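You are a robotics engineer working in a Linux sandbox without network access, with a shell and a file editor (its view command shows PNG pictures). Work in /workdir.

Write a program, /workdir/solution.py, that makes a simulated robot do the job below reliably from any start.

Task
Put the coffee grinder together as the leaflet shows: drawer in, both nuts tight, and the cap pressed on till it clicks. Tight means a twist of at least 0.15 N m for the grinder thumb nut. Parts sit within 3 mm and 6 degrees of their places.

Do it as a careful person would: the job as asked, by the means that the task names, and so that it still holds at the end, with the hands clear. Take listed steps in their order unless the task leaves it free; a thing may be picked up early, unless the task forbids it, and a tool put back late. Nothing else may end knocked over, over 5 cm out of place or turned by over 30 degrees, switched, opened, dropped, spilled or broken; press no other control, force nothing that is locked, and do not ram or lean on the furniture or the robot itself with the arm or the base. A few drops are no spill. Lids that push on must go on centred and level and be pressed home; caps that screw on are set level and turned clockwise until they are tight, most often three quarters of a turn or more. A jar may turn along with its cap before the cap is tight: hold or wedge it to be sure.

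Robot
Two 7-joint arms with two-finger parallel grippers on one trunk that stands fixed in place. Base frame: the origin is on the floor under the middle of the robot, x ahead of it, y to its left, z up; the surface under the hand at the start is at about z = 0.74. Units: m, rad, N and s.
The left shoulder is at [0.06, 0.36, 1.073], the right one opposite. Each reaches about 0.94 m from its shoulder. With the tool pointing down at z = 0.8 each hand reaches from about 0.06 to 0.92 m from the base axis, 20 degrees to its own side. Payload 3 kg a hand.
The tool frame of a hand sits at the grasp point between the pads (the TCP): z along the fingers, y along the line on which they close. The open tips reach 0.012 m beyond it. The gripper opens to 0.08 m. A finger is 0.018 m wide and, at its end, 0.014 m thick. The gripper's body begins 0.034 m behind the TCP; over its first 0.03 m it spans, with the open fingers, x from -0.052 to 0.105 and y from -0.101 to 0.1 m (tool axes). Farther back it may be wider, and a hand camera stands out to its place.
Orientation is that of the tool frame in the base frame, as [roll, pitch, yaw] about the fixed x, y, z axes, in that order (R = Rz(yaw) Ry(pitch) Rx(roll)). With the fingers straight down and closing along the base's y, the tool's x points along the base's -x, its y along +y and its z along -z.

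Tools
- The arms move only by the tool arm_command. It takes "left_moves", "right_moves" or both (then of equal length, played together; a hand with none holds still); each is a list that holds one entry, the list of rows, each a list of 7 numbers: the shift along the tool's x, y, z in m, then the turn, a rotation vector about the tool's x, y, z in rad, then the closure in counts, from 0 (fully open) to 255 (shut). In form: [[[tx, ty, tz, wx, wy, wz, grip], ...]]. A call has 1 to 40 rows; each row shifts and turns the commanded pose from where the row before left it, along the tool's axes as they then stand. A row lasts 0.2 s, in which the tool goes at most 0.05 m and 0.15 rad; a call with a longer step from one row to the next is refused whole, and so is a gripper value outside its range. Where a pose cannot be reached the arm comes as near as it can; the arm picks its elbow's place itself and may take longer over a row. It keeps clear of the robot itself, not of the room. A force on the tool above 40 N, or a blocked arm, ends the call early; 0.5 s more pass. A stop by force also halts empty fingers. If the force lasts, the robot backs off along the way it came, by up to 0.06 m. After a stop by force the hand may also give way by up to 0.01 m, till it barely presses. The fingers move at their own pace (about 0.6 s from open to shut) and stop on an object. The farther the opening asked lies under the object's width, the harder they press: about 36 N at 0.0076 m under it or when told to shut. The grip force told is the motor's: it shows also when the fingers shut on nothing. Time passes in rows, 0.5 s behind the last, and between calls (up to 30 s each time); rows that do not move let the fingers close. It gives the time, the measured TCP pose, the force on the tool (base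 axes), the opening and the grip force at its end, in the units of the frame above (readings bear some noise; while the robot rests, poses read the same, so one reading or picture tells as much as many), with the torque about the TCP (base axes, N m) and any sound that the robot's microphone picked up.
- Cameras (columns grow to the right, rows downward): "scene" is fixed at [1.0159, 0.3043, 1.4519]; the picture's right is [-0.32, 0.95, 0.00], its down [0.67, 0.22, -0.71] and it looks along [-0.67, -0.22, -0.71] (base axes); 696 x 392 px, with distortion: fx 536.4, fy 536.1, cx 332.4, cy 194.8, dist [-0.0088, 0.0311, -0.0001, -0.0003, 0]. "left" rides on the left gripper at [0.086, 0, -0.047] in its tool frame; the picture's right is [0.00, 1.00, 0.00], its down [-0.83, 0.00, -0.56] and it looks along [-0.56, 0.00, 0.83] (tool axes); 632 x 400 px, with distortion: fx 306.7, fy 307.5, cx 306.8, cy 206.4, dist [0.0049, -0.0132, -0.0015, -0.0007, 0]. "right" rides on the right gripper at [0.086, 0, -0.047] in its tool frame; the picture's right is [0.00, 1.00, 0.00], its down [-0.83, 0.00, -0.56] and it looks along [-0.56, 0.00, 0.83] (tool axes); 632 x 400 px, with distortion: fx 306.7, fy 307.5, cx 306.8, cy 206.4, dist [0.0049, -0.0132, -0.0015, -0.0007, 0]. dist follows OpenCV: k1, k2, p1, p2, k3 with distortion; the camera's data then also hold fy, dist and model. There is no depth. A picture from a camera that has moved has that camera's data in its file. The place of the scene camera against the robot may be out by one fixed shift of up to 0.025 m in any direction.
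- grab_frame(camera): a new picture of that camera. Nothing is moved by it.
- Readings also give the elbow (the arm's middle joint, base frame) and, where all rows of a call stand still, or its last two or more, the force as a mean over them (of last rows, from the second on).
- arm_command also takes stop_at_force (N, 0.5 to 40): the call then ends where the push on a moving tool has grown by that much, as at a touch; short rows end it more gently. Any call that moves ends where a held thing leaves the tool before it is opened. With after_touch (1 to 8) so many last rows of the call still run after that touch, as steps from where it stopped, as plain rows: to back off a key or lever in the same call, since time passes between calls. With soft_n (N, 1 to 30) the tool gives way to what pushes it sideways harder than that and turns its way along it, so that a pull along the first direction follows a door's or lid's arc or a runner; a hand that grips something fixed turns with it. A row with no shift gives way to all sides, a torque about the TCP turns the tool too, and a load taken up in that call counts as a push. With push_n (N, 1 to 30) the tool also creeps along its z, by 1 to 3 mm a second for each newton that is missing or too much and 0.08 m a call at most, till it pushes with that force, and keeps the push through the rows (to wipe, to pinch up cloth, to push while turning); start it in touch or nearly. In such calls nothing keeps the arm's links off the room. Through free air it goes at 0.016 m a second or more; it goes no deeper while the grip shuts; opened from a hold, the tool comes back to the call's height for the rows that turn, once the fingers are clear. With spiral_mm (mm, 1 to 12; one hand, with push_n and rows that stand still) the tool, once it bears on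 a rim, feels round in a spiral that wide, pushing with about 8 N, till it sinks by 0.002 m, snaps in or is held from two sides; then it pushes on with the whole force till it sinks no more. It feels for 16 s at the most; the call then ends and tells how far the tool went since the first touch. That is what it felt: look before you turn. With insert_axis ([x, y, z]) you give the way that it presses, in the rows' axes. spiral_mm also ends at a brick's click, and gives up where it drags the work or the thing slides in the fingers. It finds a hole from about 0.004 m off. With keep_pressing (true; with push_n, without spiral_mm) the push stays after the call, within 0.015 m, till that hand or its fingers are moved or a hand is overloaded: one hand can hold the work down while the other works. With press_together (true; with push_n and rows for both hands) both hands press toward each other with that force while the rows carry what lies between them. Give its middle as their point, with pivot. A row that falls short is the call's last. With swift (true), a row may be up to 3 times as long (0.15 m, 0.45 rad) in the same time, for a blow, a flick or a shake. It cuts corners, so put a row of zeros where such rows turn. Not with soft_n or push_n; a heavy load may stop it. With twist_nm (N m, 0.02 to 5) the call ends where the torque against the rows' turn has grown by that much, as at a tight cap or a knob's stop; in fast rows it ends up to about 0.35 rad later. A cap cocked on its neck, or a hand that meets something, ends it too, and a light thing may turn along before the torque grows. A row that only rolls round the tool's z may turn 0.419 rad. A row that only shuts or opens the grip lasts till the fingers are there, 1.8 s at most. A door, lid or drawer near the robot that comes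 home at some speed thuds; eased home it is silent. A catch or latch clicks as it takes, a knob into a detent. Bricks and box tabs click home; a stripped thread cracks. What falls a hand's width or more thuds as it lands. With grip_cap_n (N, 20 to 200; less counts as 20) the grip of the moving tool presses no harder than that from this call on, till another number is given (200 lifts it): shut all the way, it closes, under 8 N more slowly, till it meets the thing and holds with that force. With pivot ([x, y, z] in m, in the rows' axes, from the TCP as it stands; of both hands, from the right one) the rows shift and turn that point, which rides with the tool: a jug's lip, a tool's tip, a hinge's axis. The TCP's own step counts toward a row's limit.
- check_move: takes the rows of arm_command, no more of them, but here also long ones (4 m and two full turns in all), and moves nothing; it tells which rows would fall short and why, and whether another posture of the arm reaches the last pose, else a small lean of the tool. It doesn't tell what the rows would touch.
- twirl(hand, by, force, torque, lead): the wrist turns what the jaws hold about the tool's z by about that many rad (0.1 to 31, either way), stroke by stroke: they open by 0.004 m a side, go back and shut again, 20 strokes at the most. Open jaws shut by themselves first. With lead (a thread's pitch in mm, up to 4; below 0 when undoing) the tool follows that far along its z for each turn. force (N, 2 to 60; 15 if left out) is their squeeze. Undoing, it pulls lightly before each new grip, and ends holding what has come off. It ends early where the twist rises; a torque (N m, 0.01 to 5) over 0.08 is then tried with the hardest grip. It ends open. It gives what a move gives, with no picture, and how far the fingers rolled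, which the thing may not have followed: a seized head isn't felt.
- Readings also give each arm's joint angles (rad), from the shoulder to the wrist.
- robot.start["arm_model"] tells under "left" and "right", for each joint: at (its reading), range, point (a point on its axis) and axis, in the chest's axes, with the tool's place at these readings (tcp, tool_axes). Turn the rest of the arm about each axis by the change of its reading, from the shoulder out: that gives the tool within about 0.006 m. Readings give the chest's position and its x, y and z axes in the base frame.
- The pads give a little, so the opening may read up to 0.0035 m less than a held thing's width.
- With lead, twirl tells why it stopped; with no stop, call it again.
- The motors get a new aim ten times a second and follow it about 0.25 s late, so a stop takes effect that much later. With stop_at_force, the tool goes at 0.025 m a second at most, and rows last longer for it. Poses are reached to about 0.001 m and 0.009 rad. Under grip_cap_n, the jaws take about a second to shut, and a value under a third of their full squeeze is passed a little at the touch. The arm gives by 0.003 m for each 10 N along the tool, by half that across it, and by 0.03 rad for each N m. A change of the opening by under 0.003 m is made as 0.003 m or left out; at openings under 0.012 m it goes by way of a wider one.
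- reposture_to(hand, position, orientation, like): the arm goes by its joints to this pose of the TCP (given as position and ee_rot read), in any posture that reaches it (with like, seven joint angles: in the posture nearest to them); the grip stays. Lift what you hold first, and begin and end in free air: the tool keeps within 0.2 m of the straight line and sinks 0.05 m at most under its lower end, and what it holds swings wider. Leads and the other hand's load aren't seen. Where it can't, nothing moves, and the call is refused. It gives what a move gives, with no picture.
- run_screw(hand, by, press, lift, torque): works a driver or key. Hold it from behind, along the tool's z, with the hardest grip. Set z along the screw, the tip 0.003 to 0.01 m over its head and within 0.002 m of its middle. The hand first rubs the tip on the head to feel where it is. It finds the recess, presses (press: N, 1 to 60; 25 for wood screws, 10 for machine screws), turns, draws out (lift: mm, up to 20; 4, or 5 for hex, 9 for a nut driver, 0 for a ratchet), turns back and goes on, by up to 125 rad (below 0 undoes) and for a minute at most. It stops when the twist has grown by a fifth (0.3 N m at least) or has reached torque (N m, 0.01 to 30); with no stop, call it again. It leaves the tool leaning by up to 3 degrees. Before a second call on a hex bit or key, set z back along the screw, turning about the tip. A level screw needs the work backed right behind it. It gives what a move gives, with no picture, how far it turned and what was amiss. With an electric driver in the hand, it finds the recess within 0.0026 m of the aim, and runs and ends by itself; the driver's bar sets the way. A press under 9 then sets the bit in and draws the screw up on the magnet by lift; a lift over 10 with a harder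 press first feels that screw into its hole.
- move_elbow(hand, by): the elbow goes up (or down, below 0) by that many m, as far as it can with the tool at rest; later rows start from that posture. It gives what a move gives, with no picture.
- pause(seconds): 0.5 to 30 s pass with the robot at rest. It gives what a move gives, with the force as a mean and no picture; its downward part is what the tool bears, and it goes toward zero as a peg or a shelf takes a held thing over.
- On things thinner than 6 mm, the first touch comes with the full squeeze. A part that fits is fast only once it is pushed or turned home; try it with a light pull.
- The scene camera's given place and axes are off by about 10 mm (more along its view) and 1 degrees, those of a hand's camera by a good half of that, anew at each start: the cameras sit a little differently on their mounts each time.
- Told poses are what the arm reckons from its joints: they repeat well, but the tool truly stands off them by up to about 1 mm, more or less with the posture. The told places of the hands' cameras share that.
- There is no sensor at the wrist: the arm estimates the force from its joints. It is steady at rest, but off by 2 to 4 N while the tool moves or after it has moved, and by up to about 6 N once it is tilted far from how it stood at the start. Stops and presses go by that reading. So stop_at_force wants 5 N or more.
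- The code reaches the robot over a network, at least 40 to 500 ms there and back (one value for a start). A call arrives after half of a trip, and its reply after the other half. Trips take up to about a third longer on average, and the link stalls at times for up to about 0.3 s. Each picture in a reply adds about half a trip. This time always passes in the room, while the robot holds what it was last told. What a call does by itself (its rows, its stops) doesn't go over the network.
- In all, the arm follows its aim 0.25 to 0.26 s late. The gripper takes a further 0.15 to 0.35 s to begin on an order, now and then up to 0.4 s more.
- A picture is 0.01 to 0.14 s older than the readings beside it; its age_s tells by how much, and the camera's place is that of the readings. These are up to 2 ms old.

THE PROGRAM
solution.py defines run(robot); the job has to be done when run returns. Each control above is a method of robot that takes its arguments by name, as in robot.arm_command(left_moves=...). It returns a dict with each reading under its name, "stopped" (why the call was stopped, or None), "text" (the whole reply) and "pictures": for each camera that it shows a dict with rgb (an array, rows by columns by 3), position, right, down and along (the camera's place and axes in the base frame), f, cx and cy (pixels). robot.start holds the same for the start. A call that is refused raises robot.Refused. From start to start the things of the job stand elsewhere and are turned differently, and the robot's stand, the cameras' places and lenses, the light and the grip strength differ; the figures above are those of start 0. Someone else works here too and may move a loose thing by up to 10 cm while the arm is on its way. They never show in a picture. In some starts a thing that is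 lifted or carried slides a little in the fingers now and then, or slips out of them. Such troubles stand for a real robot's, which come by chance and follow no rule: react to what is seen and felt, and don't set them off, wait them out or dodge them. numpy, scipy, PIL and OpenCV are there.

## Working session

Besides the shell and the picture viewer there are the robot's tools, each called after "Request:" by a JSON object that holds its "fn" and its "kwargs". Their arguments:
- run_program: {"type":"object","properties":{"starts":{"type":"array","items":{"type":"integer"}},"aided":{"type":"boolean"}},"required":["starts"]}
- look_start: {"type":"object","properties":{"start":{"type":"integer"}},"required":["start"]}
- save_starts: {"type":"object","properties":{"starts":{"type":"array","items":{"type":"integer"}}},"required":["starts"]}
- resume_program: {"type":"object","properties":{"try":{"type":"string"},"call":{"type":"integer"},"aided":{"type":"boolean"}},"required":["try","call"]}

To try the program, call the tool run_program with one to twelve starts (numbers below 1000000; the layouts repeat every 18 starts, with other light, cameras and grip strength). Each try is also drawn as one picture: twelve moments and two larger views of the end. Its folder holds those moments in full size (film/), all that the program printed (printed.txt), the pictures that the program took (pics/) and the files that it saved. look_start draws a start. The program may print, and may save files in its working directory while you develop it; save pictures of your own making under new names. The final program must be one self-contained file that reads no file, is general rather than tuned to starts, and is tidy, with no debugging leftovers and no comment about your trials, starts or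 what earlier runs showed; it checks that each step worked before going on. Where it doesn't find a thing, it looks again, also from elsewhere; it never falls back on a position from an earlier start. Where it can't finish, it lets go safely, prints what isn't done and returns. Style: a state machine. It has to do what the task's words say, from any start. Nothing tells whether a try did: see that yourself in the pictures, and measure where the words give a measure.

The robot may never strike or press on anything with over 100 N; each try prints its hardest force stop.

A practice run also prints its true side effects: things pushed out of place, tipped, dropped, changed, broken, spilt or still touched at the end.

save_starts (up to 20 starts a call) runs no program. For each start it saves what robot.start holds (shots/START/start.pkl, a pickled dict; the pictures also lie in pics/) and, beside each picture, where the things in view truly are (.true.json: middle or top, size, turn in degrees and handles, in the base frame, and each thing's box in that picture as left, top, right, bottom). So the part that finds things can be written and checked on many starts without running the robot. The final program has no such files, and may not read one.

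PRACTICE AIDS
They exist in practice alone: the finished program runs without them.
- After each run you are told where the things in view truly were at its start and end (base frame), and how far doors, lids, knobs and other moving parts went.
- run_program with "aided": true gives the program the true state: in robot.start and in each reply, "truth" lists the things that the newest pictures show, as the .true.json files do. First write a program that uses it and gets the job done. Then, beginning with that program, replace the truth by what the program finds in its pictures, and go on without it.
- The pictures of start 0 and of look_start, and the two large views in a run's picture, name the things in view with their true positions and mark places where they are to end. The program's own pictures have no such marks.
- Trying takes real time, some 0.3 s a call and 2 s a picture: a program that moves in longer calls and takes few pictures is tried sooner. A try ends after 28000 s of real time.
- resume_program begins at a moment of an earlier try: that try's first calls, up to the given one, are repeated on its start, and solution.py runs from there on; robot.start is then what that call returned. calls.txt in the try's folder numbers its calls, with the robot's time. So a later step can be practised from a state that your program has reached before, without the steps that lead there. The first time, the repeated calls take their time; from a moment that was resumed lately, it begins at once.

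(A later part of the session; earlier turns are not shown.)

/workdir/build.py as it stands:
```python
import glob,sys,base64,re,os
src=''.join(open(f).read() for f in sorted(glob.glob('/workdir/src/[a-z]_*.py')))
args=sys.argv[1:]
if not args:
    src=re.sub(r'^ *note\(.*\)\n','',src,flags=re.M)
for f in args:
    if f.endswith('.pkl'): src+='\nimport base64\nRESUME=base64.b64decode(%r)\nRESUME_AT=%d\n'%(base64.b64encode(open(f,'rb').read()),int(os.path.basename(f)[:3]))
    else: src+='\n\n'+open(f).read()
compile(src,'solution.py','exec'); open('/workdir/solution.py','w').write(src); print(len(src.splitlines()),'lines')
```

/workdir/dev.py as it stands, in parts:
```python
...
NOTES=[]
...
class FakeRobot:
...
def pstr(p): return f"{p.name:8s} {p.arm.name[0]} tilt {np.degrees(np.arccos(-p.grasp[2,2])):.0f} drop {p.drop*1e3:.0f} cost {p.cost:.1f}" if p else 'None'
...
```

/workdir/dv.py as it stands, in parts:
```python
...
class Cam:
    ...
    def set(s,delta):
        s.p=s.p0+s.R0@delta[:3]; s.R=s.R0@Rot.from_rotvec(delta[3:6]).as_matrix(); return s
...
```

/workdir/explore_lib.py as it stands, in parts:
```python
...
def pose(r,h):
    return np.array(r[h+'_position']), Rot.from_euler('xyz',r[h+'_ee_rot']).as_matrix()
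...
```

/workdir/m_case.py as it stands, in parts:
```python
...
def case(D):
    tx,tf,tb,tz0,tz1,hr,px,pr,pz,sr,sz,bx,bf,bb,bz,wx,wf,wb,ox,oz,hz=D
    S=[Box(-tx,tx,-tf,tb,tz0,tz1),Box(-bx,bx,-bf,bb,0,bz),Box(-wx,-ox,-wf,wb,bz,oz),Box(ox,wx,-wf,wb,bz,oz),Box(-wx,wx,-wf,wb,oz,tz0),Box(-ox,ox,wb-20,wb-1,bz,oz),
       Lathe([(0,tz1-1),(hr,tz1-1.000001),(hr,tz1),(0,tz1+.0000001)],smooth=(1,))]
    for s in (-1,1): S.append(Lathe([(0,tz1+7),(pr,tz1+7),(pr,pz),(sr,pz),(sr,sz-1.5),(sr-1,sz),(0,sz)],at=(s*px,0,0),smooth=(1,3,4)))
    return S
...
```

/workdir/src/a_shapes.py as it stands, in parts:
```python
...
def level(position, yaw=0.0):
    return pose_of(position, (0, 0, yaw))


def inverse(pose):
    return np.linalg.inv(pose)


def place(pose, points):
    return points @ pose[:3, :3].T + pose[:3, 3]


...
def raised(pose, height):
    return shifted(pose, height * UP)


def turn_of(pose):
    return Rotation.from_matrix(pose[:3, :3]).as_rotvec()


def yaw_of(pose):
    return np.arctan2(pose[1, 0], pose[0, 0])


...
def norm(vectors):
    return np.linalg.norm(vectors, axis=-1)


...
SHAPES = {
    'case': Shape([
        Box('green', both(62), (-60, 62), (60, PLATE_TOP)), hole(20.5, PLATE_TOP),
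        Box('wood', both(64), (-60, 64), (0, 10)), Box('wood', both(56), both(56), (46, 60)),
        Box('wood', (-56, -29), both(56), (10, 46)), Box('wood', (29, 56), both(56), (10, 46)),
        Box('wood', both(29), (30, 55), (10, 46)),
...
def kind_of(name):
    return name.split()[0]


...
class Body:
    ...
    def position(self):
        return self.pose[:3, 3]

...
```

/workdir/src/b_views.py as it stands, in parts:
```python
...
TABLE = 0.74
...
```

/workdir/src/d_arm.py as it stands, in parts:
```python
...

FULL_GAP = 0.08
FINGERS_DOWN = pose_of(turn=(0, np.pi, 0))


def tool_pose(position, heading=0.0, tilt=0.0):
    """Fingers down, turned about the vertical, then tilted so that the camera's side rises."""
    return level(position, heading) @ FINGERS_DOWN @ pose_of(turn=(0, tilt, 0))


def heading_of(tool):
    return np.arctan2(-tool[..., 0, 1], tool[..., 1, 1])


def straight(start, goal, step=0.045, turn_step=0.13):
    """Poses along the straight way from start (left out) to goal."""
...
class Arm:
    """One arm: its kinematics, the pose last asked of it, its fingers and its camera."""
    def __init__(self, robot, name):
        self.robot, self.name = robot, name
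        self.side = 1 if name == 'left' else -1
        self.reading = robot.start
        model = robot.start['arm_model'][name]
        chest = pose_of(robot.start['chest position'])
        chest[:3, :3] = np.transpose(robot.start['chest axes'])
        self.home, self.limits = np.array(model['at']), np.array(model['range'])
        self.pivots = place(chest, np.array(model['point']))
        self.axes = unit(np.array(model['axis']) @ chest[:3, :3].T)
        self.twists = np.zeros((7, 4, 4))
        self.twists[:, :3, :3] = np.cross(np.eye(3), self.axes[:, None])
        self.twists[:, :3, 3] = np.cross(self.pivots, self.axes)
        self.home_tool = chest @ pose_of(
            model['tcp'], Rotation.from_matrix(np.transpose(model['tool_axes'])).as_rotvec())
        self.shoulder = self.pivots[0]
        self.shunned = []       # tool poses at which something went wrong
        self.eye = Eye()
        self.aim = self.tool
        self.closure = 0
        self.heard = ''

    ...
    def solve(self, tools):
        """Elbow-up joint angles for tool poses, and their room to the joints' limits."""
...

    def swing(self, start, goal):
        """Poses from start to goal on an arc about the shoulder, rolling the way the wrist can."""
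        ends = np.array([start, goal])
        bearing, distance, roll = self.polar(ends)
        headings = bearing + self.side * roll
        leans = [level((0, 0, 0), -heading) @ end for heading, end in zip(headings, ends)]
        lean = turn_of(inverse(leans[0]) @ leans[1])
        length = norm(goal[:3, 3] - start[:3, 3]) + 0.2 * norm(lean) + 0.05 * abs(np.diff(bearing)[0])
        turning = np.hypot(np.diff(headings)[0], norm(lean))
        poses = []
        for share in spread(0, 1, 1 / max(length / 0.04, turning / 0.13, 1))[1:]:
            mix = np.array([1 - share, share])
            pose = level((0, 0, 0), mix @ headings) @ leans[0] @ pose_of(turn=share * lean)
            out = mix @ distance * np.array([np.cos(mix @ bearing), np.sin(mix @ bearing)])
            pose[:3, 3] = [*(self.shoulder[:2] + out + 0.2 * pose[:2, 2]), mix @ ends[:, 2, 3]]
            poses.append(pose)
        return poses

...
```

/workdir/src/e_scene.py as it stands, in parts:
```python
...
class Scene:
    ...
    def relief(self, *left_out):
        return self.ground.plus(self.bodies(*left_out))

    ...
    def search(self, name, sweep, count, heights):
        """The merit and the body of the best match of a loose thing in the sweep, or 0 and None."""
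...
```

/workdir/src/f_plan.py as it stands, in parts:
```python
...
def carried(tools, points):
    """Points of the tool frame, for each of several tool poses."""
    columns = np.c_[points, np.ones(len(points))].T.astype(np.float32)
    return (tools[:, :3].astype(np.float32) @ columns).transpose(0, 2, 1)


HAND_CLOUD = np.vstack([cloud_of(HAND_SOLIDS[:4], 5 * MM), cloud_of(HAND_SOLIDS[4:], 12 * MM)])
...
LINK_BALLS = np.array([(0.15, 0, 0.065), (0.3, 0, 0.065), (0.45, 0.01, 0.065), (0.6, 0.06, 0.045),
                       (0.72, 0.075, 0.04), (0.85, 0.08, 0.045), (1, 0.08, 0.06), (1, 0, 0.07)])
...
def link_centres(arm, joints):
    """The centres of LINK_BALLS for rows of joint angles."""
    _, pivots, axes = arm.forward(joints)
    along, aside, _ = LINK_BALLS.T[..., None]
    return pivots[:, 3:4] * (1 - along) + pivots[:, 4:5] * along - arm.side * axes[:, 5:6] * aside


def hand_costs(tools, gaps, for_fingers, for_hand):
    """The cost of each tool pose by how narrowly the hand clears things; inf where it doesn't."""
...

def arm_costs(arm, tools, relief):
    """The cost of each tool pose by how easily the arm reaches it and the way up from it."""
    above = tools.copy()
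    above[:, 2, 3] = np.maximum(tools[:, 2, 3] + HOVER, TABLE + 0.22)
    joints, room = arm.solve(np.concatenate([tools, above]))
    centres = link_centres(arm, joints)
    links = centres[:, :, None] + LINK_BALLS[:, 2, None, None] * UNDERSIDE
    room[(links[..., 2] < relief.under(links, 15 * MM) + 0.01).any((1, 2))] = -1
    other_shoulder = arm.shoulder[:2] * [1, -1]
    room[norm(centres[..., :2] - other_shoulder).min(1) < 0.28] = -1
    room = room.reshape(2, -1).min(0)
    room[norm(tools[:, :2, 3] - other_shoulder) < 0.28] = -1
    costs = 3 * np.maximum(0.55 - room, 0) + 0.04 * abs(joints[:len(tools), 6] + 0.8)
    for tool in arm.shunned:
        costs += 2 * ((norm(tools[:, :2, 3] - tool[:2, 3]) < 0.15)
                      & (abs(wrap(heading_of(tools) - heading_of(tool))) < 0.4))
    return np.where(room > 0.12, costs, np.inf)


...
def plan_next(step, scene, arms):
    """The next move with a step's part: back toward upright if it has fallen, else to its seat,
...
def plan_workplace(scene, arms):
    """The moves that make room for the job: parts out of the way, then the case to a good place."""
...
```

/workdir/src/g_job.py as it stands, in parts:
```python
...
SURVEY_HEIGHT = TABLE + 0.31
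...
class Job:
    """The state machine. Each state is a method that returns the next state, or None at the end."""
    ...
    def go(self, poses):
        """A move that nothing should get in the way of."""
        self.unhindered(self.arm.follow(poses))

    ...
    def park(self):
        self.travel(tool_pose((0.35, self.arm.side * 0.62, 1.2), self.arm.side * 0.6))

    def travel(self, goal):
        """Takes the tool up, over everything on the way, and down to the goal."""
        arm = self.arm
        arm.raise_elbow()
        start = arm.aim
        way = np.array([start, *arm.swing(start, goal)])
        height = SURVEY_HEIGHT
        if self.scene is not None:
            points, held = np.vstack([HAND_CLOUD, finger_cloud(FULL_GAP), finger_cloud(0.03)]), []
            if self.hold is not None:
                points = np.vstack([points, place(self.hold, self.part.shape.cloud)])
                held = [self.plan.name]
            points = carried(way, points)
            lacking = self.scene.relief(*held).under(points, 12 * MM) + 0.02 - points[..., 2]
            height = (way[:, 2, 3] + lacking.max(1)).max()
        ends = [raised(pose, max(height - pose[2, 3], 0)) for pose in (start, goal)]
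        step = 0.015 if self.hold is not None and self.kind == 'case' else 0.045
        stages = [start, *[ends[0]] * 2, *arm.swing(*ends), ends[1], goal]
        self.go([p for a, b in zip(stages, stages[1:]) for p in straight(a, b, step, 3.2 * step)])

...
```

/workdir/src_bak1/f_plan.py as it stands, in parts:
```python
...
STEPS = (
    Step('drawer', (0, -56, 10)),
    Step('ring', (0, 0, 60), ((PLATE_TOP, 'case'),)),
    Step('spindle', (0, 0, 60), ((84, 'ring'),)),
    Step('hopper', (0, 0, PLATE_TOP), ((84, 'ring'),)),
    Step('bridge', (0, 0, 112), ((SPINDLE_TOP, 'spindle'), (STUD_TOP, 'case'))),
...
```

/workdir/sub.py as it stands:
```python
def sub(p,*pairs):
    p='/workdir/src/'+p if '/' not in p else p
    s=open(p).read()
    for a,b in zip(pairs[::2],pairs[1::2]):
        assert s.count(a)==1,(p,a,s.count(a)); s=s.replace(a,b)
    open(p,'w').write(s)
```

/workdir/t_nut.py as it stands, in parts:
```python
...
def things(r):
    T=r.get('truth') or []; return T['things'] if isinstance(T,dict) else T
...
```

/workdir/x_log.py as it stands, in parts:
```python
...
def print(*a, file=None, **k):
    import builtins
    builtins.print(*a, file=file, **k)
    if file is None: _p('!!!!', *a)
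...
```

View /workdir/runs/022_start55/film.png

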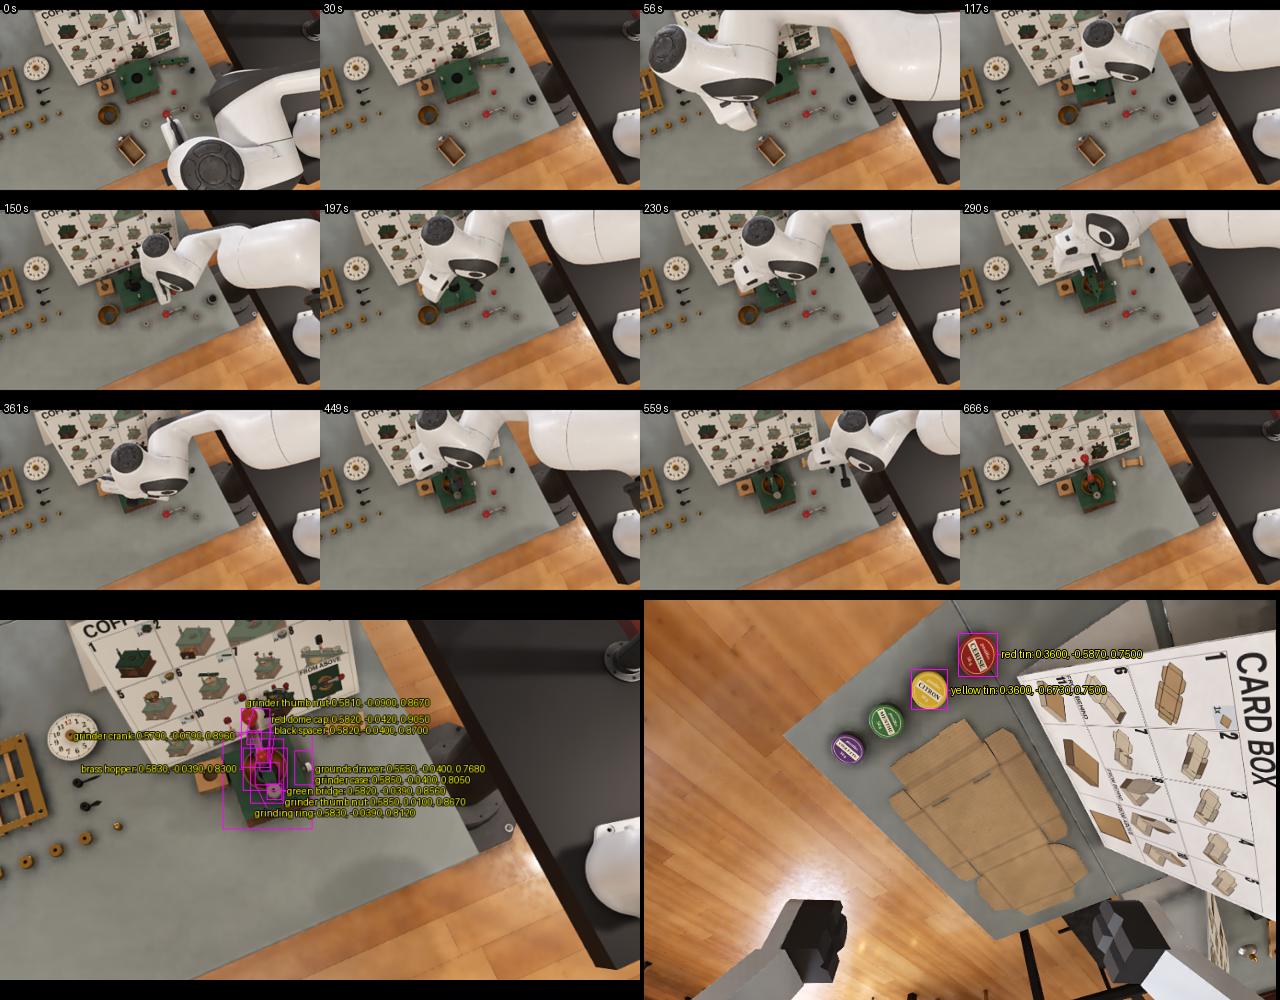

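```bash
cd /workdir; ./lg 022_start55 58 78 | cut -c1-170; echo; ./lg 022_start54 312 326 | cut -c1-200; echo; ./lg 022_start55 143 156 | cut -c1-170; ./lg 022_start55 341 350 | cut -c1-170
```

```text
59 feel short 0.3 [-0.1 -0.2 0.2] gap 54.3 z 45.6
60 held drawer 0.86 [0 -0.4 0 0.1 0 0.] | [-0.4 0.2 -0.5] tilt 0 dyaw 0.3
61 feel short 0.1 [-0.5 -0.1 -0.3] gap 54.3 z 44.0
62 feel short 0.4 [-1.4 -1.1 -1.2] gap 54.3 z 44.7
64 == push_drawer drawer t 152.8 real 560
66 feel short -0.4 [-1.5 -1.2 -0.1] gap 0.0 z 31.9
67 feel short -0.1 [-1. -1.7 -1.2] gap 0.0 z 31.9
68 feel short 1.5 [-5.5 -1.7 -1.] gap 0.0 z 31.8
70 == check drawer t 165.9 real 587
71 fit case 0.33 [579.1 -41.1 740.3 0 0 -91.9] | [1.9 1.2 -0.8] tilt 0 dyaw -0.1
71 !!!! drawer: the case is not where it was
71 == recover drawer t 165.9 real 588
72 feel short 0.9 [-1.4 -0.7 -1.4] gap 80.0 z 131.4
76 fit case 0.62 [581.2 -40.6 739.8 0 0 -92.1] | [-0.2 0.7 -0.3] tilt 0 dyaw 0.1
76 == check drawer t 178.4 real 613
77 fit case 0.70 [581.1 -41.1 739.8 0 0 -92.] | [-0.1 1.2 -0.3] tilt 0 dyaw 0.0
77 fit drawer 0.63 [524.9 -39.6 749.8 0 0 -92.] | [0.8 0.6 0.4] tilt 0 dyaw 0.0
77 CHECK drawer False [0.5 -0.1 0 0 0 0.]
77 CHECK drawer False [0.5 -0.1 0 0 0 0.]
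77 == choose drawer t 178.4 real 617
77 == pick ring t 178.4 real 617
77 plan left tilt -0 tip 0 drop 0 cost 1.2 
78 elbow -0.038 [0.7 0.5 -0.2 1.4 0.3 1.4 0.8] [-0.6 0.9 -0.6] 181.9

312 held cap 0.39 [0.5 0.3 -0.6 0 0 0.] | [-0.7 0 -0.1] tilt 0
312 fit case 0.72 [509.8 -51.7 740.1 0 0 178.4] | [0.2 -1.3 -0.6] tilt 0 dyaw -0.4
312 fit crank 0.71 [509.1 -52.1 880.1 -6. 1.1 177.8] | [0.2 -0.5 -0.6] tilt 5 dyaw 1.1
313 feel short -0.1 [-1.4 -1.2 -1.3] gap 16.7 z 184.3
314 held cap 0.41 [0.2 -0.2 0 0 0 -0.] | [0.1 0.2 -0.1] tilt 0
314 fit case 0.69 [510.1 -51.5 740.1 0 0 178.5] | [-0.1 -1.5 -0.6] tilt 0 dyaw -0.5
314 fit crank 0.69 [509. -52.2 880.2 -5. 1.3 177.2] | [0 -0.8 -1.1] tilt 5 dyaw 1.7
315 feel short 0.7 [0.5 0.8 -1.7] gap 16.7 z 181.7
316 feel short -0.5 [0.8 0.3 -0.7] gap 16.7 z 173.7
316 entered 158.90540968845633
317 feel short 18.1 STOP [-0.6 2. 29.1] gap 16.7 z 167.8
317 pressed False 
320 feel short 30.4 STOP [-0.2 1.1 0.2] gap 24.7 z 167.9
320 == check cap t 659.6 real 2284
321 fit case 0.71 [510 -51.4 740.1 0 0 178.4] | [0.1 -1.6 -0.6] tilt 0 dyaw -0.4
321 fit cap 0.60 [508.3 -51.2 897.7 -0.2 0.1 178.4] | [-0.2 -0.8 0.3] tilt 2
321 CHECK cap False [-0.1 0 0.2 0.2 -0.1 -0.]
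321 CHECK cap False [-0.1 0 0.2 0.2 -0.1 -0.]
321 !!!! cap: it is not home yet
321 == amend cap t 659.6 real 2288
321 == press_cap cap t 659.6 real 2288
323 feel short 4.5 STOP [0 0.3 -0.4] gap 0.0 z 185.8
324 text: heard: snap
324 feel short 22.9 STOP [0.3 -1.9 2.4] gap 0.0 z 184.7
324 pressed True snap
326 feel short 1.3 [-0.3 0.7 -1.] gap 0.0 z 213.4

143 feel short -0.9 [-1. 0.1 0.1] gap 19.2 z 183.2
144 held bridge 0.52 [0 0 -0.1 0 -0.3 -0.] | [0.3 0.3 -0.4] tilt 8 dyaw 0.8
144 fit case 0.83 [581.3 -40.1 740.2 0 0 -92.] | [-0.3 0.2 -0.7] tilt 0 dyaw -0.0
145 feel short 0.5 [0.2 -0.2 -1.1] gap 19.2 z 181.1
146 feel short 0.1 [-0.1 -0.2 -1.2] gap 19.2 z 173.7
146 entered 158.47363292000182
147 feel short -0.7 [-1. 1. -1.4] gap 19.2 z 151.0
148 held bridge 0.53 [0.1 0.1 0.1 0 0.2 0.1] | [0 -0.2 -1.2] tilt 8 dyaw 0.7
148 fit case 0.87 [581.3 -40.3 740.2 0 0 -92.] | [-0.3 0.3 -0.7] tilt 0 dyaw 0.0
149 feel short 0.8 [-0.9 0.9 -0.6] gap 19.2 z 148.3
150 feel short 6.7 STOP [-0.6 -0.4 -0.8] gap 19.3 z 147.5
150 entered 132.45307681654472
151 feel short 7.3 STOP [-0.4 -0.3 -0.7] gap 19.3 z 147.4
151 entered 132.35307681654473
152 text: the left tool went since the first touch: [-0.0013, 0.0007, -0.0186] stopped in row 2 (left hand): it sank and bears again, or is held from two sides; the comma
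152 grope 113.7684978157737
153 held bridge 0.57 [-0.1 0.9 -1.6 0 1.3 0.2] | [-0.3 0 0.5] tilt 9 dyaw -0.1
153 fit case 0.86 [581.3 -40.1 740.3 0 0 -92.] | [-0.3 0.1 -0.8] tilt 0 dyaw 0.0
154 feel short 0.3 [-0.9 0.5 -2.7] gap 19.3 z 136.4
155 feel short 1.1 [-1.1 -0.7 -1.5] gap 19.3 z 136.7
341 feel short 0.9 [0.7 0.1 1.4] gap 16.3 z 185.6
342 held cap 0.50 [-0.2 -0.1 0 0 0 0.] | [0.2 -1. -1.1] tilt 1
342 fit case 0.69 [582.6 -39.3 739.9 0 0 -92.3] | [-0.6 0.3 -0.4] tilt 0 dyaw 0.3
342 fit crank 0.78 [582.4 -40.7 879.9 3.2 3. -92.7] | [-0.5 0.9 0.6] tilt 5 dyaw -0.2
343 feel short -1.2 [-1. -0.2 1.2] gap 16.3 z 179.9
344 feel short 5.5 STOP [-0.8 1.7 1.1] gap 16.3 z 177.9
344 entered 163.65523350675227
345 feel short 3.8 [-3.4 4.5 8.7] gap 16.3 z 177.4
345 entered 163.15593531715987
346 text: the left tool went since the first touch: [-0.0027, 0.0041, -0.0042]
346 grope 158.5448446479275
347 fit case 0.58 [583.6 -39.9 739.9 0 0 -92.3] | [-0.6 0 -0.4] tilt 0 dyaw 0.3
348 held cap 0.55 [-0.2 0 0 0 0 -0.] | [-0.1 -0.7 -0.7] tilt 1
348 fit case 0.60 [583.5 -39.9 740 0 0 -92.3] | [-0.5 0 -0.5] tilt 0 dyaw 0.3
349 text: heard: snap
349 feel short 19.4 STOP [-1.1 -0.4 2.8] gap 16.5 z 168.2
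349 pressed True snap
```

```bash
cd /workdir; cat x_cm.py; ls runs/021_start60 shots/6 shots/6/pics v/scene*.pkl | head -70 | tr '\n' ' '
```

```text
def _run(robot):
    j = Job(robot); out = []
    for j.arm in j.arms[::-1]:
        j.go([raised(j.arm.aim, max(SURVEY_HEIGHT + 0.03 - j.arm.aim[2, 3], 0))]); j.park()
    rng = np.random.default_rng(1)
    def rows(a, P):
        S = [a.aim, *P]; return [[*map(float, s[:3, 3]), *map(float, turn_of(s)), 0] for s in [inverse(x) @ y for x, y in zip(S, S[1:])]]
    for a in j.arms:
        for k in range(130):
            pos = np.array([0.255, -0.336, 0.756]) if k < 60 else np.array([rng.uniform(.2, .36), rng.uniform(-.4, -.15), .756])
            tilt = np.radians(rng.choice([-25, -20, -12, 0, 15, 30, 42, 48]))
            h = np.radians(rng.uniform(90, 200) if tilt > 0.1 else rng.uniform(-60, 15)) if k < 60 else rng.uniform(-np.pi, np.pi)
            g = tool_pose(pos, h, tilt); stage = shifted(g, np.array([.1, .15, .22]))
            sw = a.swing(a.aim, stage); P = [*sw[3::4], stage, shifted(g, np.array([.05, .08, .14])), raised(g, .06), g, raised(g, .12), raised(g, .22)]
            try:
                r = robot.check_move(**{a.name + '_moves': [rows(a, P)]}); t = r['text']
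            except robot.Refused as e: t = 'REFUSED ' + str(e)
            out.append((a.name, P, t))
    pickle.dump((out, robot.start['arm_model'], robot.start['chest position']), open('cm.pkl', 'wb'))
v/scene0.pkl v/scene1.pkl v/scene10.pkl v/scene11.pkl v/scene12.pkl v/scene13.pkl v/scene14.pkl v/scene15.pkl v/scene16.pkl v/scene17.pkl v/scene2.pkl v/scene3.pkl v/scene4.pkl v/scene5.pkl v/scene6.pkl v/scene7.pkl v/scene8.pkl v/scene9.pkl  runs/021_start60: calls.pkl calls.txt cm.pkl film.png log.txt notes.pkl printed.txt solution.py  shots/6: pics start.pkl  shots/6/pics: 000_left.json 000_left.png 000_left.true.json 000_right.json 000_right.png 000_right.true.json 000_scene.json 000_scene.png 000_scene.true.json 
```

Request:
{"fn": "look_start", "kwargs": {"start": 6}}

```text
t: 0.0
left_position: [0.5554, 0.1267, 1.0334]
left_ee_rot: [3.142, 0.0, 3.142]
left_wrist_force: [0.0, 0.0, 0.0]
left_moment: [0.0, 0.0, 0.0]
left_finger_gap: 0.0801
left_grip_force: 0.1
left_joint angles: [0.365, 0.038, 0.077, 2.124, -0.003, 0.979, 0.442]
left_elbow: [0.1458, 0.3209, 1.386]
right_position: [0.5328, -0.2887, 1.1163]
right_ee_rot: [3.14, -0.002, 3.141]
right_wrist_force: [0.0, 0.0, 0.0]
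right_moment: [0.0, 0.0, 0.0]
right_finger_gap: 0.0801
right_grip_force: 0.0
right_joint angles: [0.07, -0.239, 0.075, 2.217, 0.021, 1.166, 0.133]
right_elbow: [0.064, -0.354, 1.3991]
chest position: [-0.0001, 0.0001, 1.0728]
chest axes: [[1.0, 0.0, 0.0], [0.0, 1.0, 0.0], [0.0, 0.0, 1.0]]
pictures: runs/023_start6/pics/000_scene.png, runs/023_start6/pics/000_right.png, runs/023_start6/pics/000_left.png
```

View /workdir/runs/023_start6/pics/000_scene.png

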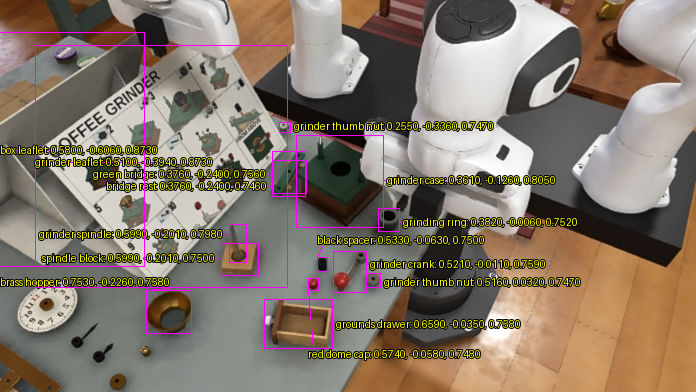

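```bash
cd /workdir; cat > t_6.py <<'E'
from dev import *
s='6'
sc=pickle.load(open(f'v/scene{s}.pkl','rb'))
for n,b in sc.things.items(): b.shape=SHAPES[kind_of(n)]
R=FakeRobot(6); arms=[Arm(R,'left'),Arm(R,'right')]
print({n:(b.position[:2]*1e3).astype(int).tolist() for n,b in sc.things.items()}, sc.leaflet.position, np.degrees(yaw_of(sc.leaflet.pose)))
print(arms[1].limits.T, arms[1].pivots)
name=min(('nut 1','nut 2'),key=lambda n:sc.things[n].position[0]); p=sc.things[name].position+[0,0,.016]
rel=sc.relief(name)
H=np.arange(-180,180,15)
for a in arms:
  print(a.name,'   '+' '.join('%4d'%h for h in H))
  for t in (-30,-20,-12,0,15,30,42,52,60):
    T=np.array([tool_pose(p,np.radians(h),np.radians(t)) for h in H]); hc=hand_costs(T,(.037,),rel,rel); q,room=a.solve(T)
    print('%7d '%t+' '.join(('%4.1f'%r if r>-1 else '   x') if np.isfinite(c) else '   .' for r,c in zip(room,hc)))
E
OMP_NUM_THREADS=1 python3 - < t_6.py; python3 - <<'E'
import pickle
out,_,_=pickle.load(open('/workdir/runs/021_start60/cm.pkl','rb'))
import collections
for k in (0,1,2,3,130,131,132,133): print(out[k][0],out[k][2][:420].replace('\n',' | '))
E
```

```text
{'case': [359, -125], 'hopper': [753, -226], 'drawer': [670, -61], 'bridge': [375, -240], 'block': [599, -202], 'spindle': [599, -202], 'crank': [484, -11], 'ring': [381, -6], 'cap': [574, -58], 'spacer': [533, -63], 'nut 1': [516, 31], 'nut 2': [255, -336], 'rest': [376, -240]} [ 0.51 -0.29  0.74] -0.5021537597595331
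[[-2.86 -1.73 -2.86  0.1  -2.86 -0.58 -3.65]
 [ 2.86  1.73  2.86  3.04  2.86  3.12  2.08]] [[ 0.06 -0.36  1.07]
 [ 0.06 -0.36  1.07]
 [-0.01 -0.37  1.38]
 [ 0.06 -0.35  1.4 ]
 [ 0.45 -0.3   1.32]
 [ 0.45 -0.3   1.32]
 [ 0.53 -0.29  1.22]]
left    -180 -165 -150 -135 -120 -105  -90  -75  -60  -45  -30  -15    0   15   30   45   60   75   90  105  120  135  150  165
    -30    .    .    .    .    .    .    .    .    .  0.7  0.7  0.4  0.2    .    .    .    .    .    .    .    .    .    .    .
    -20    .    .    .    .    .    .    .    .    .  0.8  0.8  0.7  0.4    .    .    .    .    .    .    .    .    .    .    .
    -12    .    .    .    .    .    .    .    .    .    .    .    .    .    .    .    .    .    .    .    .    .    .    .    .
      0    .    .    .    .    .    .    .    .    .    .    .    .    .    .    .    .    .    .    .    .    .    .    .    .
     15    .    .    .    .    .    .    .    .    .    .    .    .    .    .    .    .    .    .    .    .    .    .    .    .
     30    .    .    .    .    .    .    .    .    .    .    .    .    .    .    .    .    .    .    .    .    .    .    .    .
     42  0.7    .    .    .    .    .    .    .    .    .    .    .    .    .    .    .    .    .    .    .    .    .    .    .
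     52  0.7    .    .    .    .    .    .    .    .    .    .    .    .    .    .    .    .    .    .    .    .  0.3  0.7  0.7
     60    .    .    .    .    .    .    .    .    .    .    .    .    .    .    .    .    .    .    .    .    .    .    .    .
right    -180 -165 -150 -135 -120 -105  -90  -75  -60  -45  -30  -15    0   15   30   45   60   75   90  105  120  135  150  165
    -30    .    .    .    .    .    .    .    .    .    x    x -0.7    x    .    .    .    .    .    .    .    .    .    .    .
    -20    .    .    .    .    .    .    .    .    . -0.9 -0.3 -0.6 -0.7    .    .    .    .    .    .    .    .    .    .    .
    -12    .    .    .    .    .    .    .    .    .    .    .    .    .    .    .    .    .    .    .    .    .    .    .    .
      0    .    .    .    .    .    .    .    .    .    .    .    .    .    .    .    .    .    .    .    .    .    .    .    .
     15    .    .    .    .    .    .    .    .    .    .    .    .    .    .    .    .    .    .    .    .    .    .    .    .
     30    .    .    .    .    .    .    .    .    .    .    .    .    .    .    .    .    .    .    .    .    .    .    .    .
     42    x    .    .    .    .    .    .    .    .    .    .    .    .    .    .    .    .    .    .    .    .    .    .    .
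     52    x    .    .    .    .    .    .    .    .    .    .    .    .    .    .    .    .    .    .    .    .  0.0 -0.1 -0.1
     60    .    .    .    .    .    .    .    .    .    .    .    .    .    .    .    .    .    .    .    .    .    .    .    .
left left hand would fall short: row 10 (row 10: the arm would meet the robot's body; short by 0.037 m and 0.0 rad; another posture of the arm reaches the last pose)
left left hand would fall short: row 13, 14 (row 13: the arm would meet the robot's body; short by 0.056 m and 0.0 rad; another posture of the arm reaches the last pose)
left left hand would fall short: row 12, 13, 14, 15 (row 12: the arm would meet the robot's body; short by 0.014 m and 0.0 rad; no clear posture reaches the last pose from here; it does with the tool turned by [-0.454, 0.017, -0.244] rad about the base axes)
left left hand would fall short: row 12, 13, 14, 15 (row 12: the arm would meet the robot's body; short by 0.018 m and 0.0 rad; no clear posture reaches the last pose from here; it does with the tool turned by [0.07, 0.436, -0.279] rad about the base axes)
right right hand would fall short: row 6, 7, 8, 9 (row 6: joint 2, 4 at its end (1 is at the shoulder); short by 0.11 m and 0.0 rad; no clear posture reaches the last pose from here; it does with the tool turned by [-0.175, 0.192, 0.0] rad about the base axes)
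right right hand would fall short: row 8, 9, 10, 11 (row 8: joint 2, 4 at its end (1 is at the shoulder); short by 0.022 m and 0.017 rad; no clear posture reaches the last pose from here; it does with the tool turned by [-0.209, 0.087, -0.122] rad about the base axes)
right right hand would fall short: row 9, 10, 11, 12, 13 (row 9: the arm would meet the robot's body; short by 0.11 m and 0.0 rad; no clear posture reaches the last pose from here; it does with the tool turned by [-0.227, 0.0, -0.14] rad about the base axes)
right right hand would fall short: row 8, 9, 10, 11 (row 8: joint 2, 4 at its end (1 is at the shoulder); short by 0.046 m and 0.017 rad; no clear posture reaches the last pose from here; it does with the tool turned by [-0.227, 0.07, -0.122] rad about the base axes)
```

```bash
cd /workdir; cat > t_6b.py <<'E'
from dev import *
import re
out,model,_=pickle.load(open('/workdir/runs/021_start60/cm.pkl','rb'))
R=FakeRobot(6); R.start['arm_model']=model; a=Arm(R,'left'); o=a.shoulder[:2]*[1,-1]
rows=[]
for k,(n,P,t) in enumerate(out):
    if n!='left': continue
    m=re.search(r'fall short: row ([\d, ]+) \(row \d+: (.*?);',t); bad=[int(x) for x in m.group(1).split(',')] if m else []
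    why=m.group(2) if m else ''
    N=len(P); first=min(bad) if bad else 99
    for i in range(N-6,N):
        if i+1>first: break
        if i+1==first and 'meet' not in why: break
        T=P[i]; q,room=a.solve(T[None]); c=link_centres(a,q)[0]; h=place(T,HAND_CLOUD); d=norm(h[:,:2]-o); j=d.argmin()
        rows.append((i+1==first,i-N+6,norm(T[:2,3]-o),d[j],h[j,2],(norm(c[:,:2]-o)-LINK_BALLS[:,2]).min(),np.degrees(heading_of(T)),np.degrees(np.arcsin(T[2,0])),T[2,3],k))
r=np.array(rows,float); np.set_printoptions(precision=3,suppress=True,linewidth=150)
print('hit: stage, tcp d, hand d, its z, link d, heading, tilt, z'); b=r[r[:,0]==1]; print(b[np.argsort(-np.minimum(b[:,3],b[:,5]))][:22,1:])
g=r[(r[:,0]==0)&(r[:,9]<60)&(r[:,1]==3)]; print('ok at grasp'); print(g[np.argsort(g[:,6])][:,2:])
E
OMP_NUM_THREADS=1 python3 - < t_6b.py
```

```text
hit: stage, tcp d, hand d, its z, link d, heading, tilt, z
[[   4.       0.326    0.2      1.091    0.16    69.43   -25.       0.876  116.   ]
 [   2.       0.287    0.149    0.91     0.152   69.704  -25.       0.816   80.   ]
 [   1.       0.321    0.191    1.107    0.137   55.392  -25.       0.896   62.   ]
 [   1.       0.266    0.129    0.953    0.199  162.639   42.       0.896   53.   ]
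 [   4.       0.298    0.166    0.983    0.128   46.914  -20.       0.876   88.   ]
 [   5.       0.337    0.122    1.109    0.137 -137.482   48.       0.976  102.   ]
 [   1.       0.266    0.121    1.059    0.187  164.081   48.       0.896   50.   ]
 [   5.       0.209    0.112    1.058    0.12    -0.365   -0.       0.976  120.   ]
 [   1.       0.266    0.108    1.091    0.152 -173.581   30.       0.896   38.   ]
 [   1.       0.21     0.099    0.978    0.096   27.489   -0.       0.896  128.   ]
 [   3.       0.197    0.095    0.825    0.129   96.899   42.       0.756   56.   ]
 [   1.       0.266    0.094    1.064    0.165  176.727   42.       0.896    8.   ]
 [   2.       0.258    0.093    1.009    0.144 -124.433   30.       0.816   97.   ]
 [   3.       0.197    0.092    0.826    0.095   90.78    15.       0.756   40.   ]
 [   2.       0.154    0.09     0.854    0.123   71.242   48.       0.816   66.   ]
 [   3.       0.197    0.09     0.819    0.098  105.858   15.       0.756    1.   ]
 [   1.       0.266    0.09     1.064    0.162  178.26    42.       0.896   35.   ]
 [   2.       0.197    0.09     0.875    0.159  106.558   48.       0.816   46.   ]
 [   1.       0.245    0.09     1.095    0.092 -123.715   30.       0.896  106.   ]
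 [   2.       0.197    0.089    0.892    0.162  107.672   48.       0.816   18.   ]
 [   3.       0.199    0.088    0.831    0.088  -77.83   -25.       0.756   70.   ]
 [   2.       0.197    0.087    0.902    0.163  111.078   42.       0.816   34.   ]]
ok at grasp
[[   0.197    0.086    0.985    0.066 -177.613   15.       0.756   29.   ]
 [   0.197    0.095    0.861    0.069  -51.31    -0.       0.756   20.   ]
 [   0.197    0.094    0.852    0.087  -37.26   -12.       0.756    9.   ]
 [   0.197    0.118    0.838    0.069  -31.864   -0.       0.756   58.   ]
 [   0.197    0.114    0.838    0.069  -29.767   -0.       0.756   11.   ]
 [   0.197    0.105    0.882    0.084  -29.31   -12.       0.756    4.   ]
 [   0.197    0.103    0.882    0.083  -28.296  -12.       0.756   48.   ]
 [   0.197    0.094    0.849    0.093  146.198   15.       0.756   30.   ]
 [   0.197    0.096    0.988    0.086  158.584   15.       0.756   21.   ]
 [   0.197    0.089    0.986    0.075  172.833   15.       0.756   31.   ]]
```

```bash
cd /workdir; python3 - <<'E'
from sub import sub
sub('d_arm.py','''FULL_GAP = 0.08
''','''FULL_GAP = 0.08
BERTH = 0.3         # m that a hand keeps from the other arm's shoulder, unless it is low down
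''',
'''        self.shoulder = self.pivots[0]
''','''        self.shoulder = self.pivots[0]
        self.neighbour = self.shoulder[:2] * [1, -1]
''',
'''    def swing(self, start, goal):
''','''    def porches(self, tools):
        """The tool poses; those beside the other arm's base are drawn up and away from it."""
        ahead, aside = (tools[:, :2, 3] - self.neighbour).T
        cramped = np.hypot(ahead, aside) < BERTH
        tools = tools.copy()
        tools[cramped, 1, 3] = self.neighbour[1] + self.side * np.sqrt(BERTH**2 - ahead[cramped]**2)
        tools[cramped, 2, 3] = np.maximum(tools[cramped, 2, 3], TABLE + 0.22)
        return tools

    def swing(self, start, goal):
''')
sub('f_plan.py','''    above = tools.copy()
''','''    above = arm.porches(tools)
''',
'''    other_shoulder = arm.shoulder[:2] * [1, -1]
    room[norm(centres[..., :2] - other_shoulder).min(1) < 0.28] = -1
    room = room.reshape(2, -1).min(0)
    room[norm(tools[:, :2, 3] - other_shoulder) < 0.28] = -1
    costs = 3 * np.maximum(0.55 - room, 0) + 0.04 * abs(joints[:len(tools), 6] + 0.8)
''','''    berths = norm(centres[..., :2] - arm.neighbour).min(1).reshape(2, -1)
    room = np.where((berths[0] > 0.14) & (berths[1] > 0.28), room.reshape(2, -1).min(0), -1)
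    costs = 3 * np.maximum(0.55 - room, 0) + 0.04 * abs(joints[:len(tools), 6] + 0.8)
    cramped = (room > 0.12) & (above[:, 1, 3] != tools[:, 1, 3])
    if cramped.any():
        costs[cramped] += corner_costs(arm, tools[cramped], above[cramped], relief)
''',
'''def arm_costs(arm, tools, relief):
''','''def corner_costs(arm, tools, porches, relief):
    """The further costs of tool poses beside the other arm's base, with the slanting ways out."""
    ways = np.linspace(raised(tools, 0.02), porches, 8).reshape(-1, 4, 4)
    costs = hand_costs(ways, (0.04,), relief, relief).reshape(8, -1).max(0)
    gaps = norm(carried(tools, HAND_CLOUD)[..., :2] - arm.neighbour).min(1)
    possible = (gaps > 0.09) & (tools[:, 2, 3] < TABLE + 0.05)
    return np.where(possible, costs + 0.4 / gaps, np.inf)


def arm_costs(arm, tools, relief):
''')
sub('g_job.py','''        start = arm.aim
        way = np.array([start, *arm.swing(start, goal)])
''','''        start = arm.aim
        ends = arm.porches(np.array([start, goal]))
        way = np.array([ends[0], *arm.swing(*ends)])
''','''for pose in (start, goal)]
''','''for pose in ends]
''')
E
cat > t_6c.py <<'E'
from dev import *
sc=pickle.load(open(f'v/scene6.pkl','rb'))
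for n,b in sc.things.items(): b.shape=SHAPES[kind_of(n)]
R=FakeRobot(6); arms=[Arm(R,'left'),Arm(R,'right')]; sc.strays=set()
t=time.time(); moves=plan_workplace(sc,arms); print([(n,(g[:2,3]*1e3).astype(int).tolist(),round(np.degrees(yaw_of(g)))) for n,g in moves],min(x[3] for x in NOTES if x[0]=='place'),time.time()-t)
for n,g in moves: sc.things[n].pose=g
for x in STEPS[:6]: sc.things[x.name].pose=sc.case.pose@x.pose; sc.fitted.append(x.name)
plan,goal=plan_next(STEPS[6],sc,arms); T=sc.things['nut 2'].pose; T=level(T[:3,3],yaw_of(T))@plan.pick_turn@plan.grasp
print(pstr(plan),goal[:3,3],np.degrees(heading_of(T)),np.degrees(np.arcsin(T[2,0])),norm(place(T,HAND_CLOUD)[:,:2]-arms[0].neighbour).min()*1e3)
E
OMP_NUM_THREADS=1 python3 - < t_6c.py
```

```text
[('ring', [530, -136], 0), ('case', [338, -28], 127)] 77.4698325263864 137.37718772888184Traceback (most recent call last):
  File "<stdin>", line 8, in <module>
AttributeError: 'NoneType' object has no attribute 'pick_turn'
```

```bash
cd /workdir; cat > t_6d.py <<'E'
from dev import *
sc=pickle.load(open(f'v/scene6.pkl','rb'))
for n,b in sc.things.items(): b.shape=SHAPES[kind_of(n)]
R=FakeRobot(6); arms=[Arm(R,'left'),Arm(R,'right')]; sc.strays=set(); a=arms[0]
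sc.case.pose=level((.338,-.028,.74),np.radians(127))
for x in STEPS[:6]: sc.things[x.name].pose=sc.case.pose@x.pose; sc.fitted.append(x.name)
p=sc.things['nut 2'].position+[0,0,.016]; rel=sc.relief('nut 2')
for t in (-20,-12,0):
  T=np.array([tool_pose(p,np.radians(h),np.radians(t)) for h in np.arange(-52,8,7.5)]); ab=a.porches(T)
  print(t,'hand',hand_costs(T,(.037,),rel,rel),'corner',corner_costs(a,T,ab,rel)); q,room=a.solve(np.concatenate([T,ab])); c=link_centres(a,q)
  print('   room',room,'\n   berth',norm(c[...,:2]-a.neighbour).min(1),'gap',norm(carried(T, HAND_CLOUD)[..., :2] - a.neighbour).min(1)*1e3)
print(ab[0,:3,3])
E
OMP_NUM_THREADS=1 python3 - < t_6d.py
```

```text
-20 hand [inf 1.2 1.2 1.2 1.2 1.2 0.4 0.4] corner [ inf  inf  inf 5.63  inf  inf  inf  inf]
   room [0.82 0.82 0.81 0.8  0.79 0.66 0.53 0.41 0.54 0.56 0.58 0.6  0.63 0.65 0.54 0.42] 
   berth [0.17 0.17 0.17 0.16 0.16 0.15 0.14 0.13 0.36 0.36 0.36 0.36 0.35 0.34 0.34 0.33] gap [73.46 75.32 82.3  90.3  82.27 67.2  55.14 50.4 ]
-12 hand [inf inf inf inf inf inf inf inf] corner [inf inf inf inf inf inf inf inf]
   room [0.81 0.81 0.8  0.8  0.79 0.78 0.69 0.56 0.63 0.63 0.65 0.66 0.67 0.69 0.71 0.61] 
   berth [0.15 0.15 0.15 0.14 0.14 0.14 0.13 0.13 0.33 0.33 0.33 0.33 0.33 0.32 0.32 0.31] gap [ 80.49  85.43  94.27 104.69  89.88  77.52  69.2   66.59]
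0 hand [inf inf inf inf inf inf inf inf] corner [inf inf inf inf inf inf inf inf]
   room [0.75 0.75 0.75 0.75 0.75 0.75 0.75 0.75 0.77 0.77 0.77 0.77 0.77 0.77 0.77 0.77] 
   berth [0.13 0.13 0.13 0.13 0.13 0.13 0.13 0.13 0.29 0.29 0.29 0.29 0.29 0.29 0.29 0.29] gap [ 94.75 103.38 114.36 113.32 101.98  93.01  87.33  85.7 ]
[ 0.26 -0.13  0.96]
```

```bash
cd /workdir; cat > x_cm.py <<'E'
def _run(robot):
    j = Job(robot); out = []
    for j.arm in j.arms[::-1]:
        j.go([raised(j.arm.aim, max(SURVEY_HEIGHT + 0.03 - j.arm.aim[2, 3], 0))]); j.park()
    a = j.arms[0]; j.arm = a; j.travel(tool_pose((.33, -.05, 1.0), -.5, -.3))
    def rows(a, P):
        S = [a.aim, *P]; return [[*map(float, s[:3, 3]), *map(float, turn_of(s)), 140] for s in [inverse(x) @ y for x, y in zip(S, S[1:])]]
    for tilt in (-12, -16, -20, -25):
        for h in range(-60, -5, 5):
            g = tool_pose((0.255, -0.336, 0.756), np.radians(h), np.radians(tilt)); p = a.porches(g[None])[0]
            P = [p, *straight(p, raised(g, .05), .06), g, raised(g, .02), *straight(raised(g, .02), p, .07)]
            try: t = robot.check_move(left_moves=[rows(a, P)])['text']
            except robot.Refused as e: t = 'REFUSED ' + str(e)
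            out.append((tilt, h, P, t))
    pickle.dump((out, robot.start['arm_model']), open('cm.pkl', 'wb'))
E
python3 build.py x_log.py x_cm.py
```

```text
2425 lines
```

Request:
{"fn": "run_program", "kwargs": {"starts": [6], "aided": true}}

```text
start 6: the program ran to its end; ended at 31 s after 50 calls; force stops 0; side effects: none; picture: runs/024_start6/film.png
truly, at the start (base frame, m): grinder case middle [0.361, -0.126, 0.805], turned -98.0 degrees; grounds drawer middle [0.659, -0.035, 0.758], turned 23.0 degrees; grinding ring middle [0.382, -0.006, 0.752], turned 93.0 degrees; grinder spindle middle [0.599, -0.201, 0.798], turned -154.0 degrees; brass hopper middle [0.753, -0.226, 0.758], turned -103.0 degrees; green bridge middle [0.376, -0.24, 0.756], turned -170.0 degrees; black spacer middle [0.533, -0.063, 0.75], turned -164.0 degrees; grinder crank middle [0.521, -0.011, 0.759], turned -1.0 degrees; grinder thumb nut middle [0.516, 0.032, 0.747], turned -96.0 degrees; grinder thumb nut middle [0.255, -0.336, 0.747], turned 10.0 degrees; red dome cap middle [0.574, -0.058, 0.748], turned -96.0 degrees; grinder leaflet middle [0.51, -0.394, 0.873], turned 180.0 degrees; spindle block middle [0.599, -0.201, 0.75], turned -154.0 degrees; bridge rest middle [0.376, -0.24, 0.746], turned -170.0 degrees; box leaflet middle [0.58, -0.606, 0.873], turned 0.0 degrees
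truly, at the end (base frame, m): grinder case middle [0.361, -0.126, 0.805], turned -98.0 degrees; grounds drawer middle [0.659, -0.035, 0.758], turned 23.0 degrees; grinding ring middle [0.382, -0.006, 0.752], turned 93.0 degrees; grinder spindle middle [0.599, -0.201, 0.798], turned -154.0 degrees; brass hopper middle [0.753, -0.226, 0.758], turned -103.0 degrees; green bridge middle [0.376, -0.24, 0.756], turned -170.0 degrees; black spacer middle [0.533, -0.063, 0.75], turned -164.0 degrees; grinder crank middle [0.521, -0.011, 0.759], turned -1.0 degrees; grinder thumb nut middle [0.516, 0.032, 0.747], turned -96.0 degrees; grinder thumb nut middle [0.255, -0.336, 0.747], turned 10.0 degrees; red dome cap middle [0.574, -0.058, 0.748], turned -96.0 degrees; bridge rest middle [0.376, -0.24, 0.746], turned -170.0 degrees; spindle block middle [0.599, -0.201, 0.75], turned -154.0 degrees; grinder leaflet middle [0.51, -0.394, 0.873], turned 180.0 degrees; box leaflet middle [0.58, -0.606, 0.873], turned 0.0 degrees
```

```bash
cd /workdir; python3 build.py x_log.py; cat > t_6e.py <<'E'
from dev import *
import re
out,model=pickle.load(open('/workdir/runs/024_start6/cm.pkl','rb'))
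R=FakeRobot(6); R.start['arm_model']=model; a=Arm(R,'left')
for tilt in (-12,-16,-20,-25):
    o=[]
    for t,h,P,txt in out:
        if t!=tilt: continue
        m=re.search(r'fall short: row ([\d, ]+) \(row \d+: (.*?); short by ([\d.]+)',txt); g=min(P,key=lambda p:p[2,3])
        o.append('%d:%s(%d)'%(h,('r'+m.group(1).replace(' ','')[:5]+'/'+m.group(3)[2:]) if m else 'ok',norm(place(g,HAND_CLOUD)[:,:2]-a.neighbour).min()*1e3))
    print(tilt,*o)
print(len(P),out[0][3][:200])
E
OMP_NUM_THREADS=1 python3 - < t_6e.py
```

```text
2408 lines
-12 -60:r7,8,9/044(80) -55:r7,8/028(79) -50:ok(81) -45:ok(84) -40:ok(90) -35:ok(96) -30:ok(104) -25:r7,8/028(95) -20:r7,8/051(86) -15:r6,7,8/012(78) -10:r6,7,8/02(72)
-16 -60:r7,8,9/05(78) -55:r7,8,9/04(76) -50:r7/014(77) -45:ok(79) -40:ok(84) -35:ok(90) -30:ok(98) -25:r7,8/041(92) -20:r5,6,7/005(82) -15:r5,6,7/023(73) -10:r5,6,7/035(65)
-20 -60:r6,7,8/01(77) -55:r7,8,9/048(74) -50:r7,8,9/032(73) -45:r7/007(74) -40:ok(78) -35:r6/048(84) -30:r5,6,7/018(91) -25:r5,6,7/035(85) -20:r5,6,7/05(79) -15:r4,5,6/012(68) -10:r4,5,6/022(59)
-25 -60:r6,7,8/017(77) -55:r6,7,8/013(72) -50:r7,8,9/045(69) -45:r7,8/028(69) -40:r6,7/051(72) -35:r5,6,7/023(77) -30:r5,6,7/041(81) -25:r4,5,6/006(74) -20:r4,5,6/021(66) -15:r4,5,6/034(60) -10:r4,5,6/045(53)
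12 left hand would fall short: row 7, 8, 9 (row 7: the arm would meet the robot's body; short by 0.044 m and 0.0 rad; another posture of the arm reaches the last pose)
```

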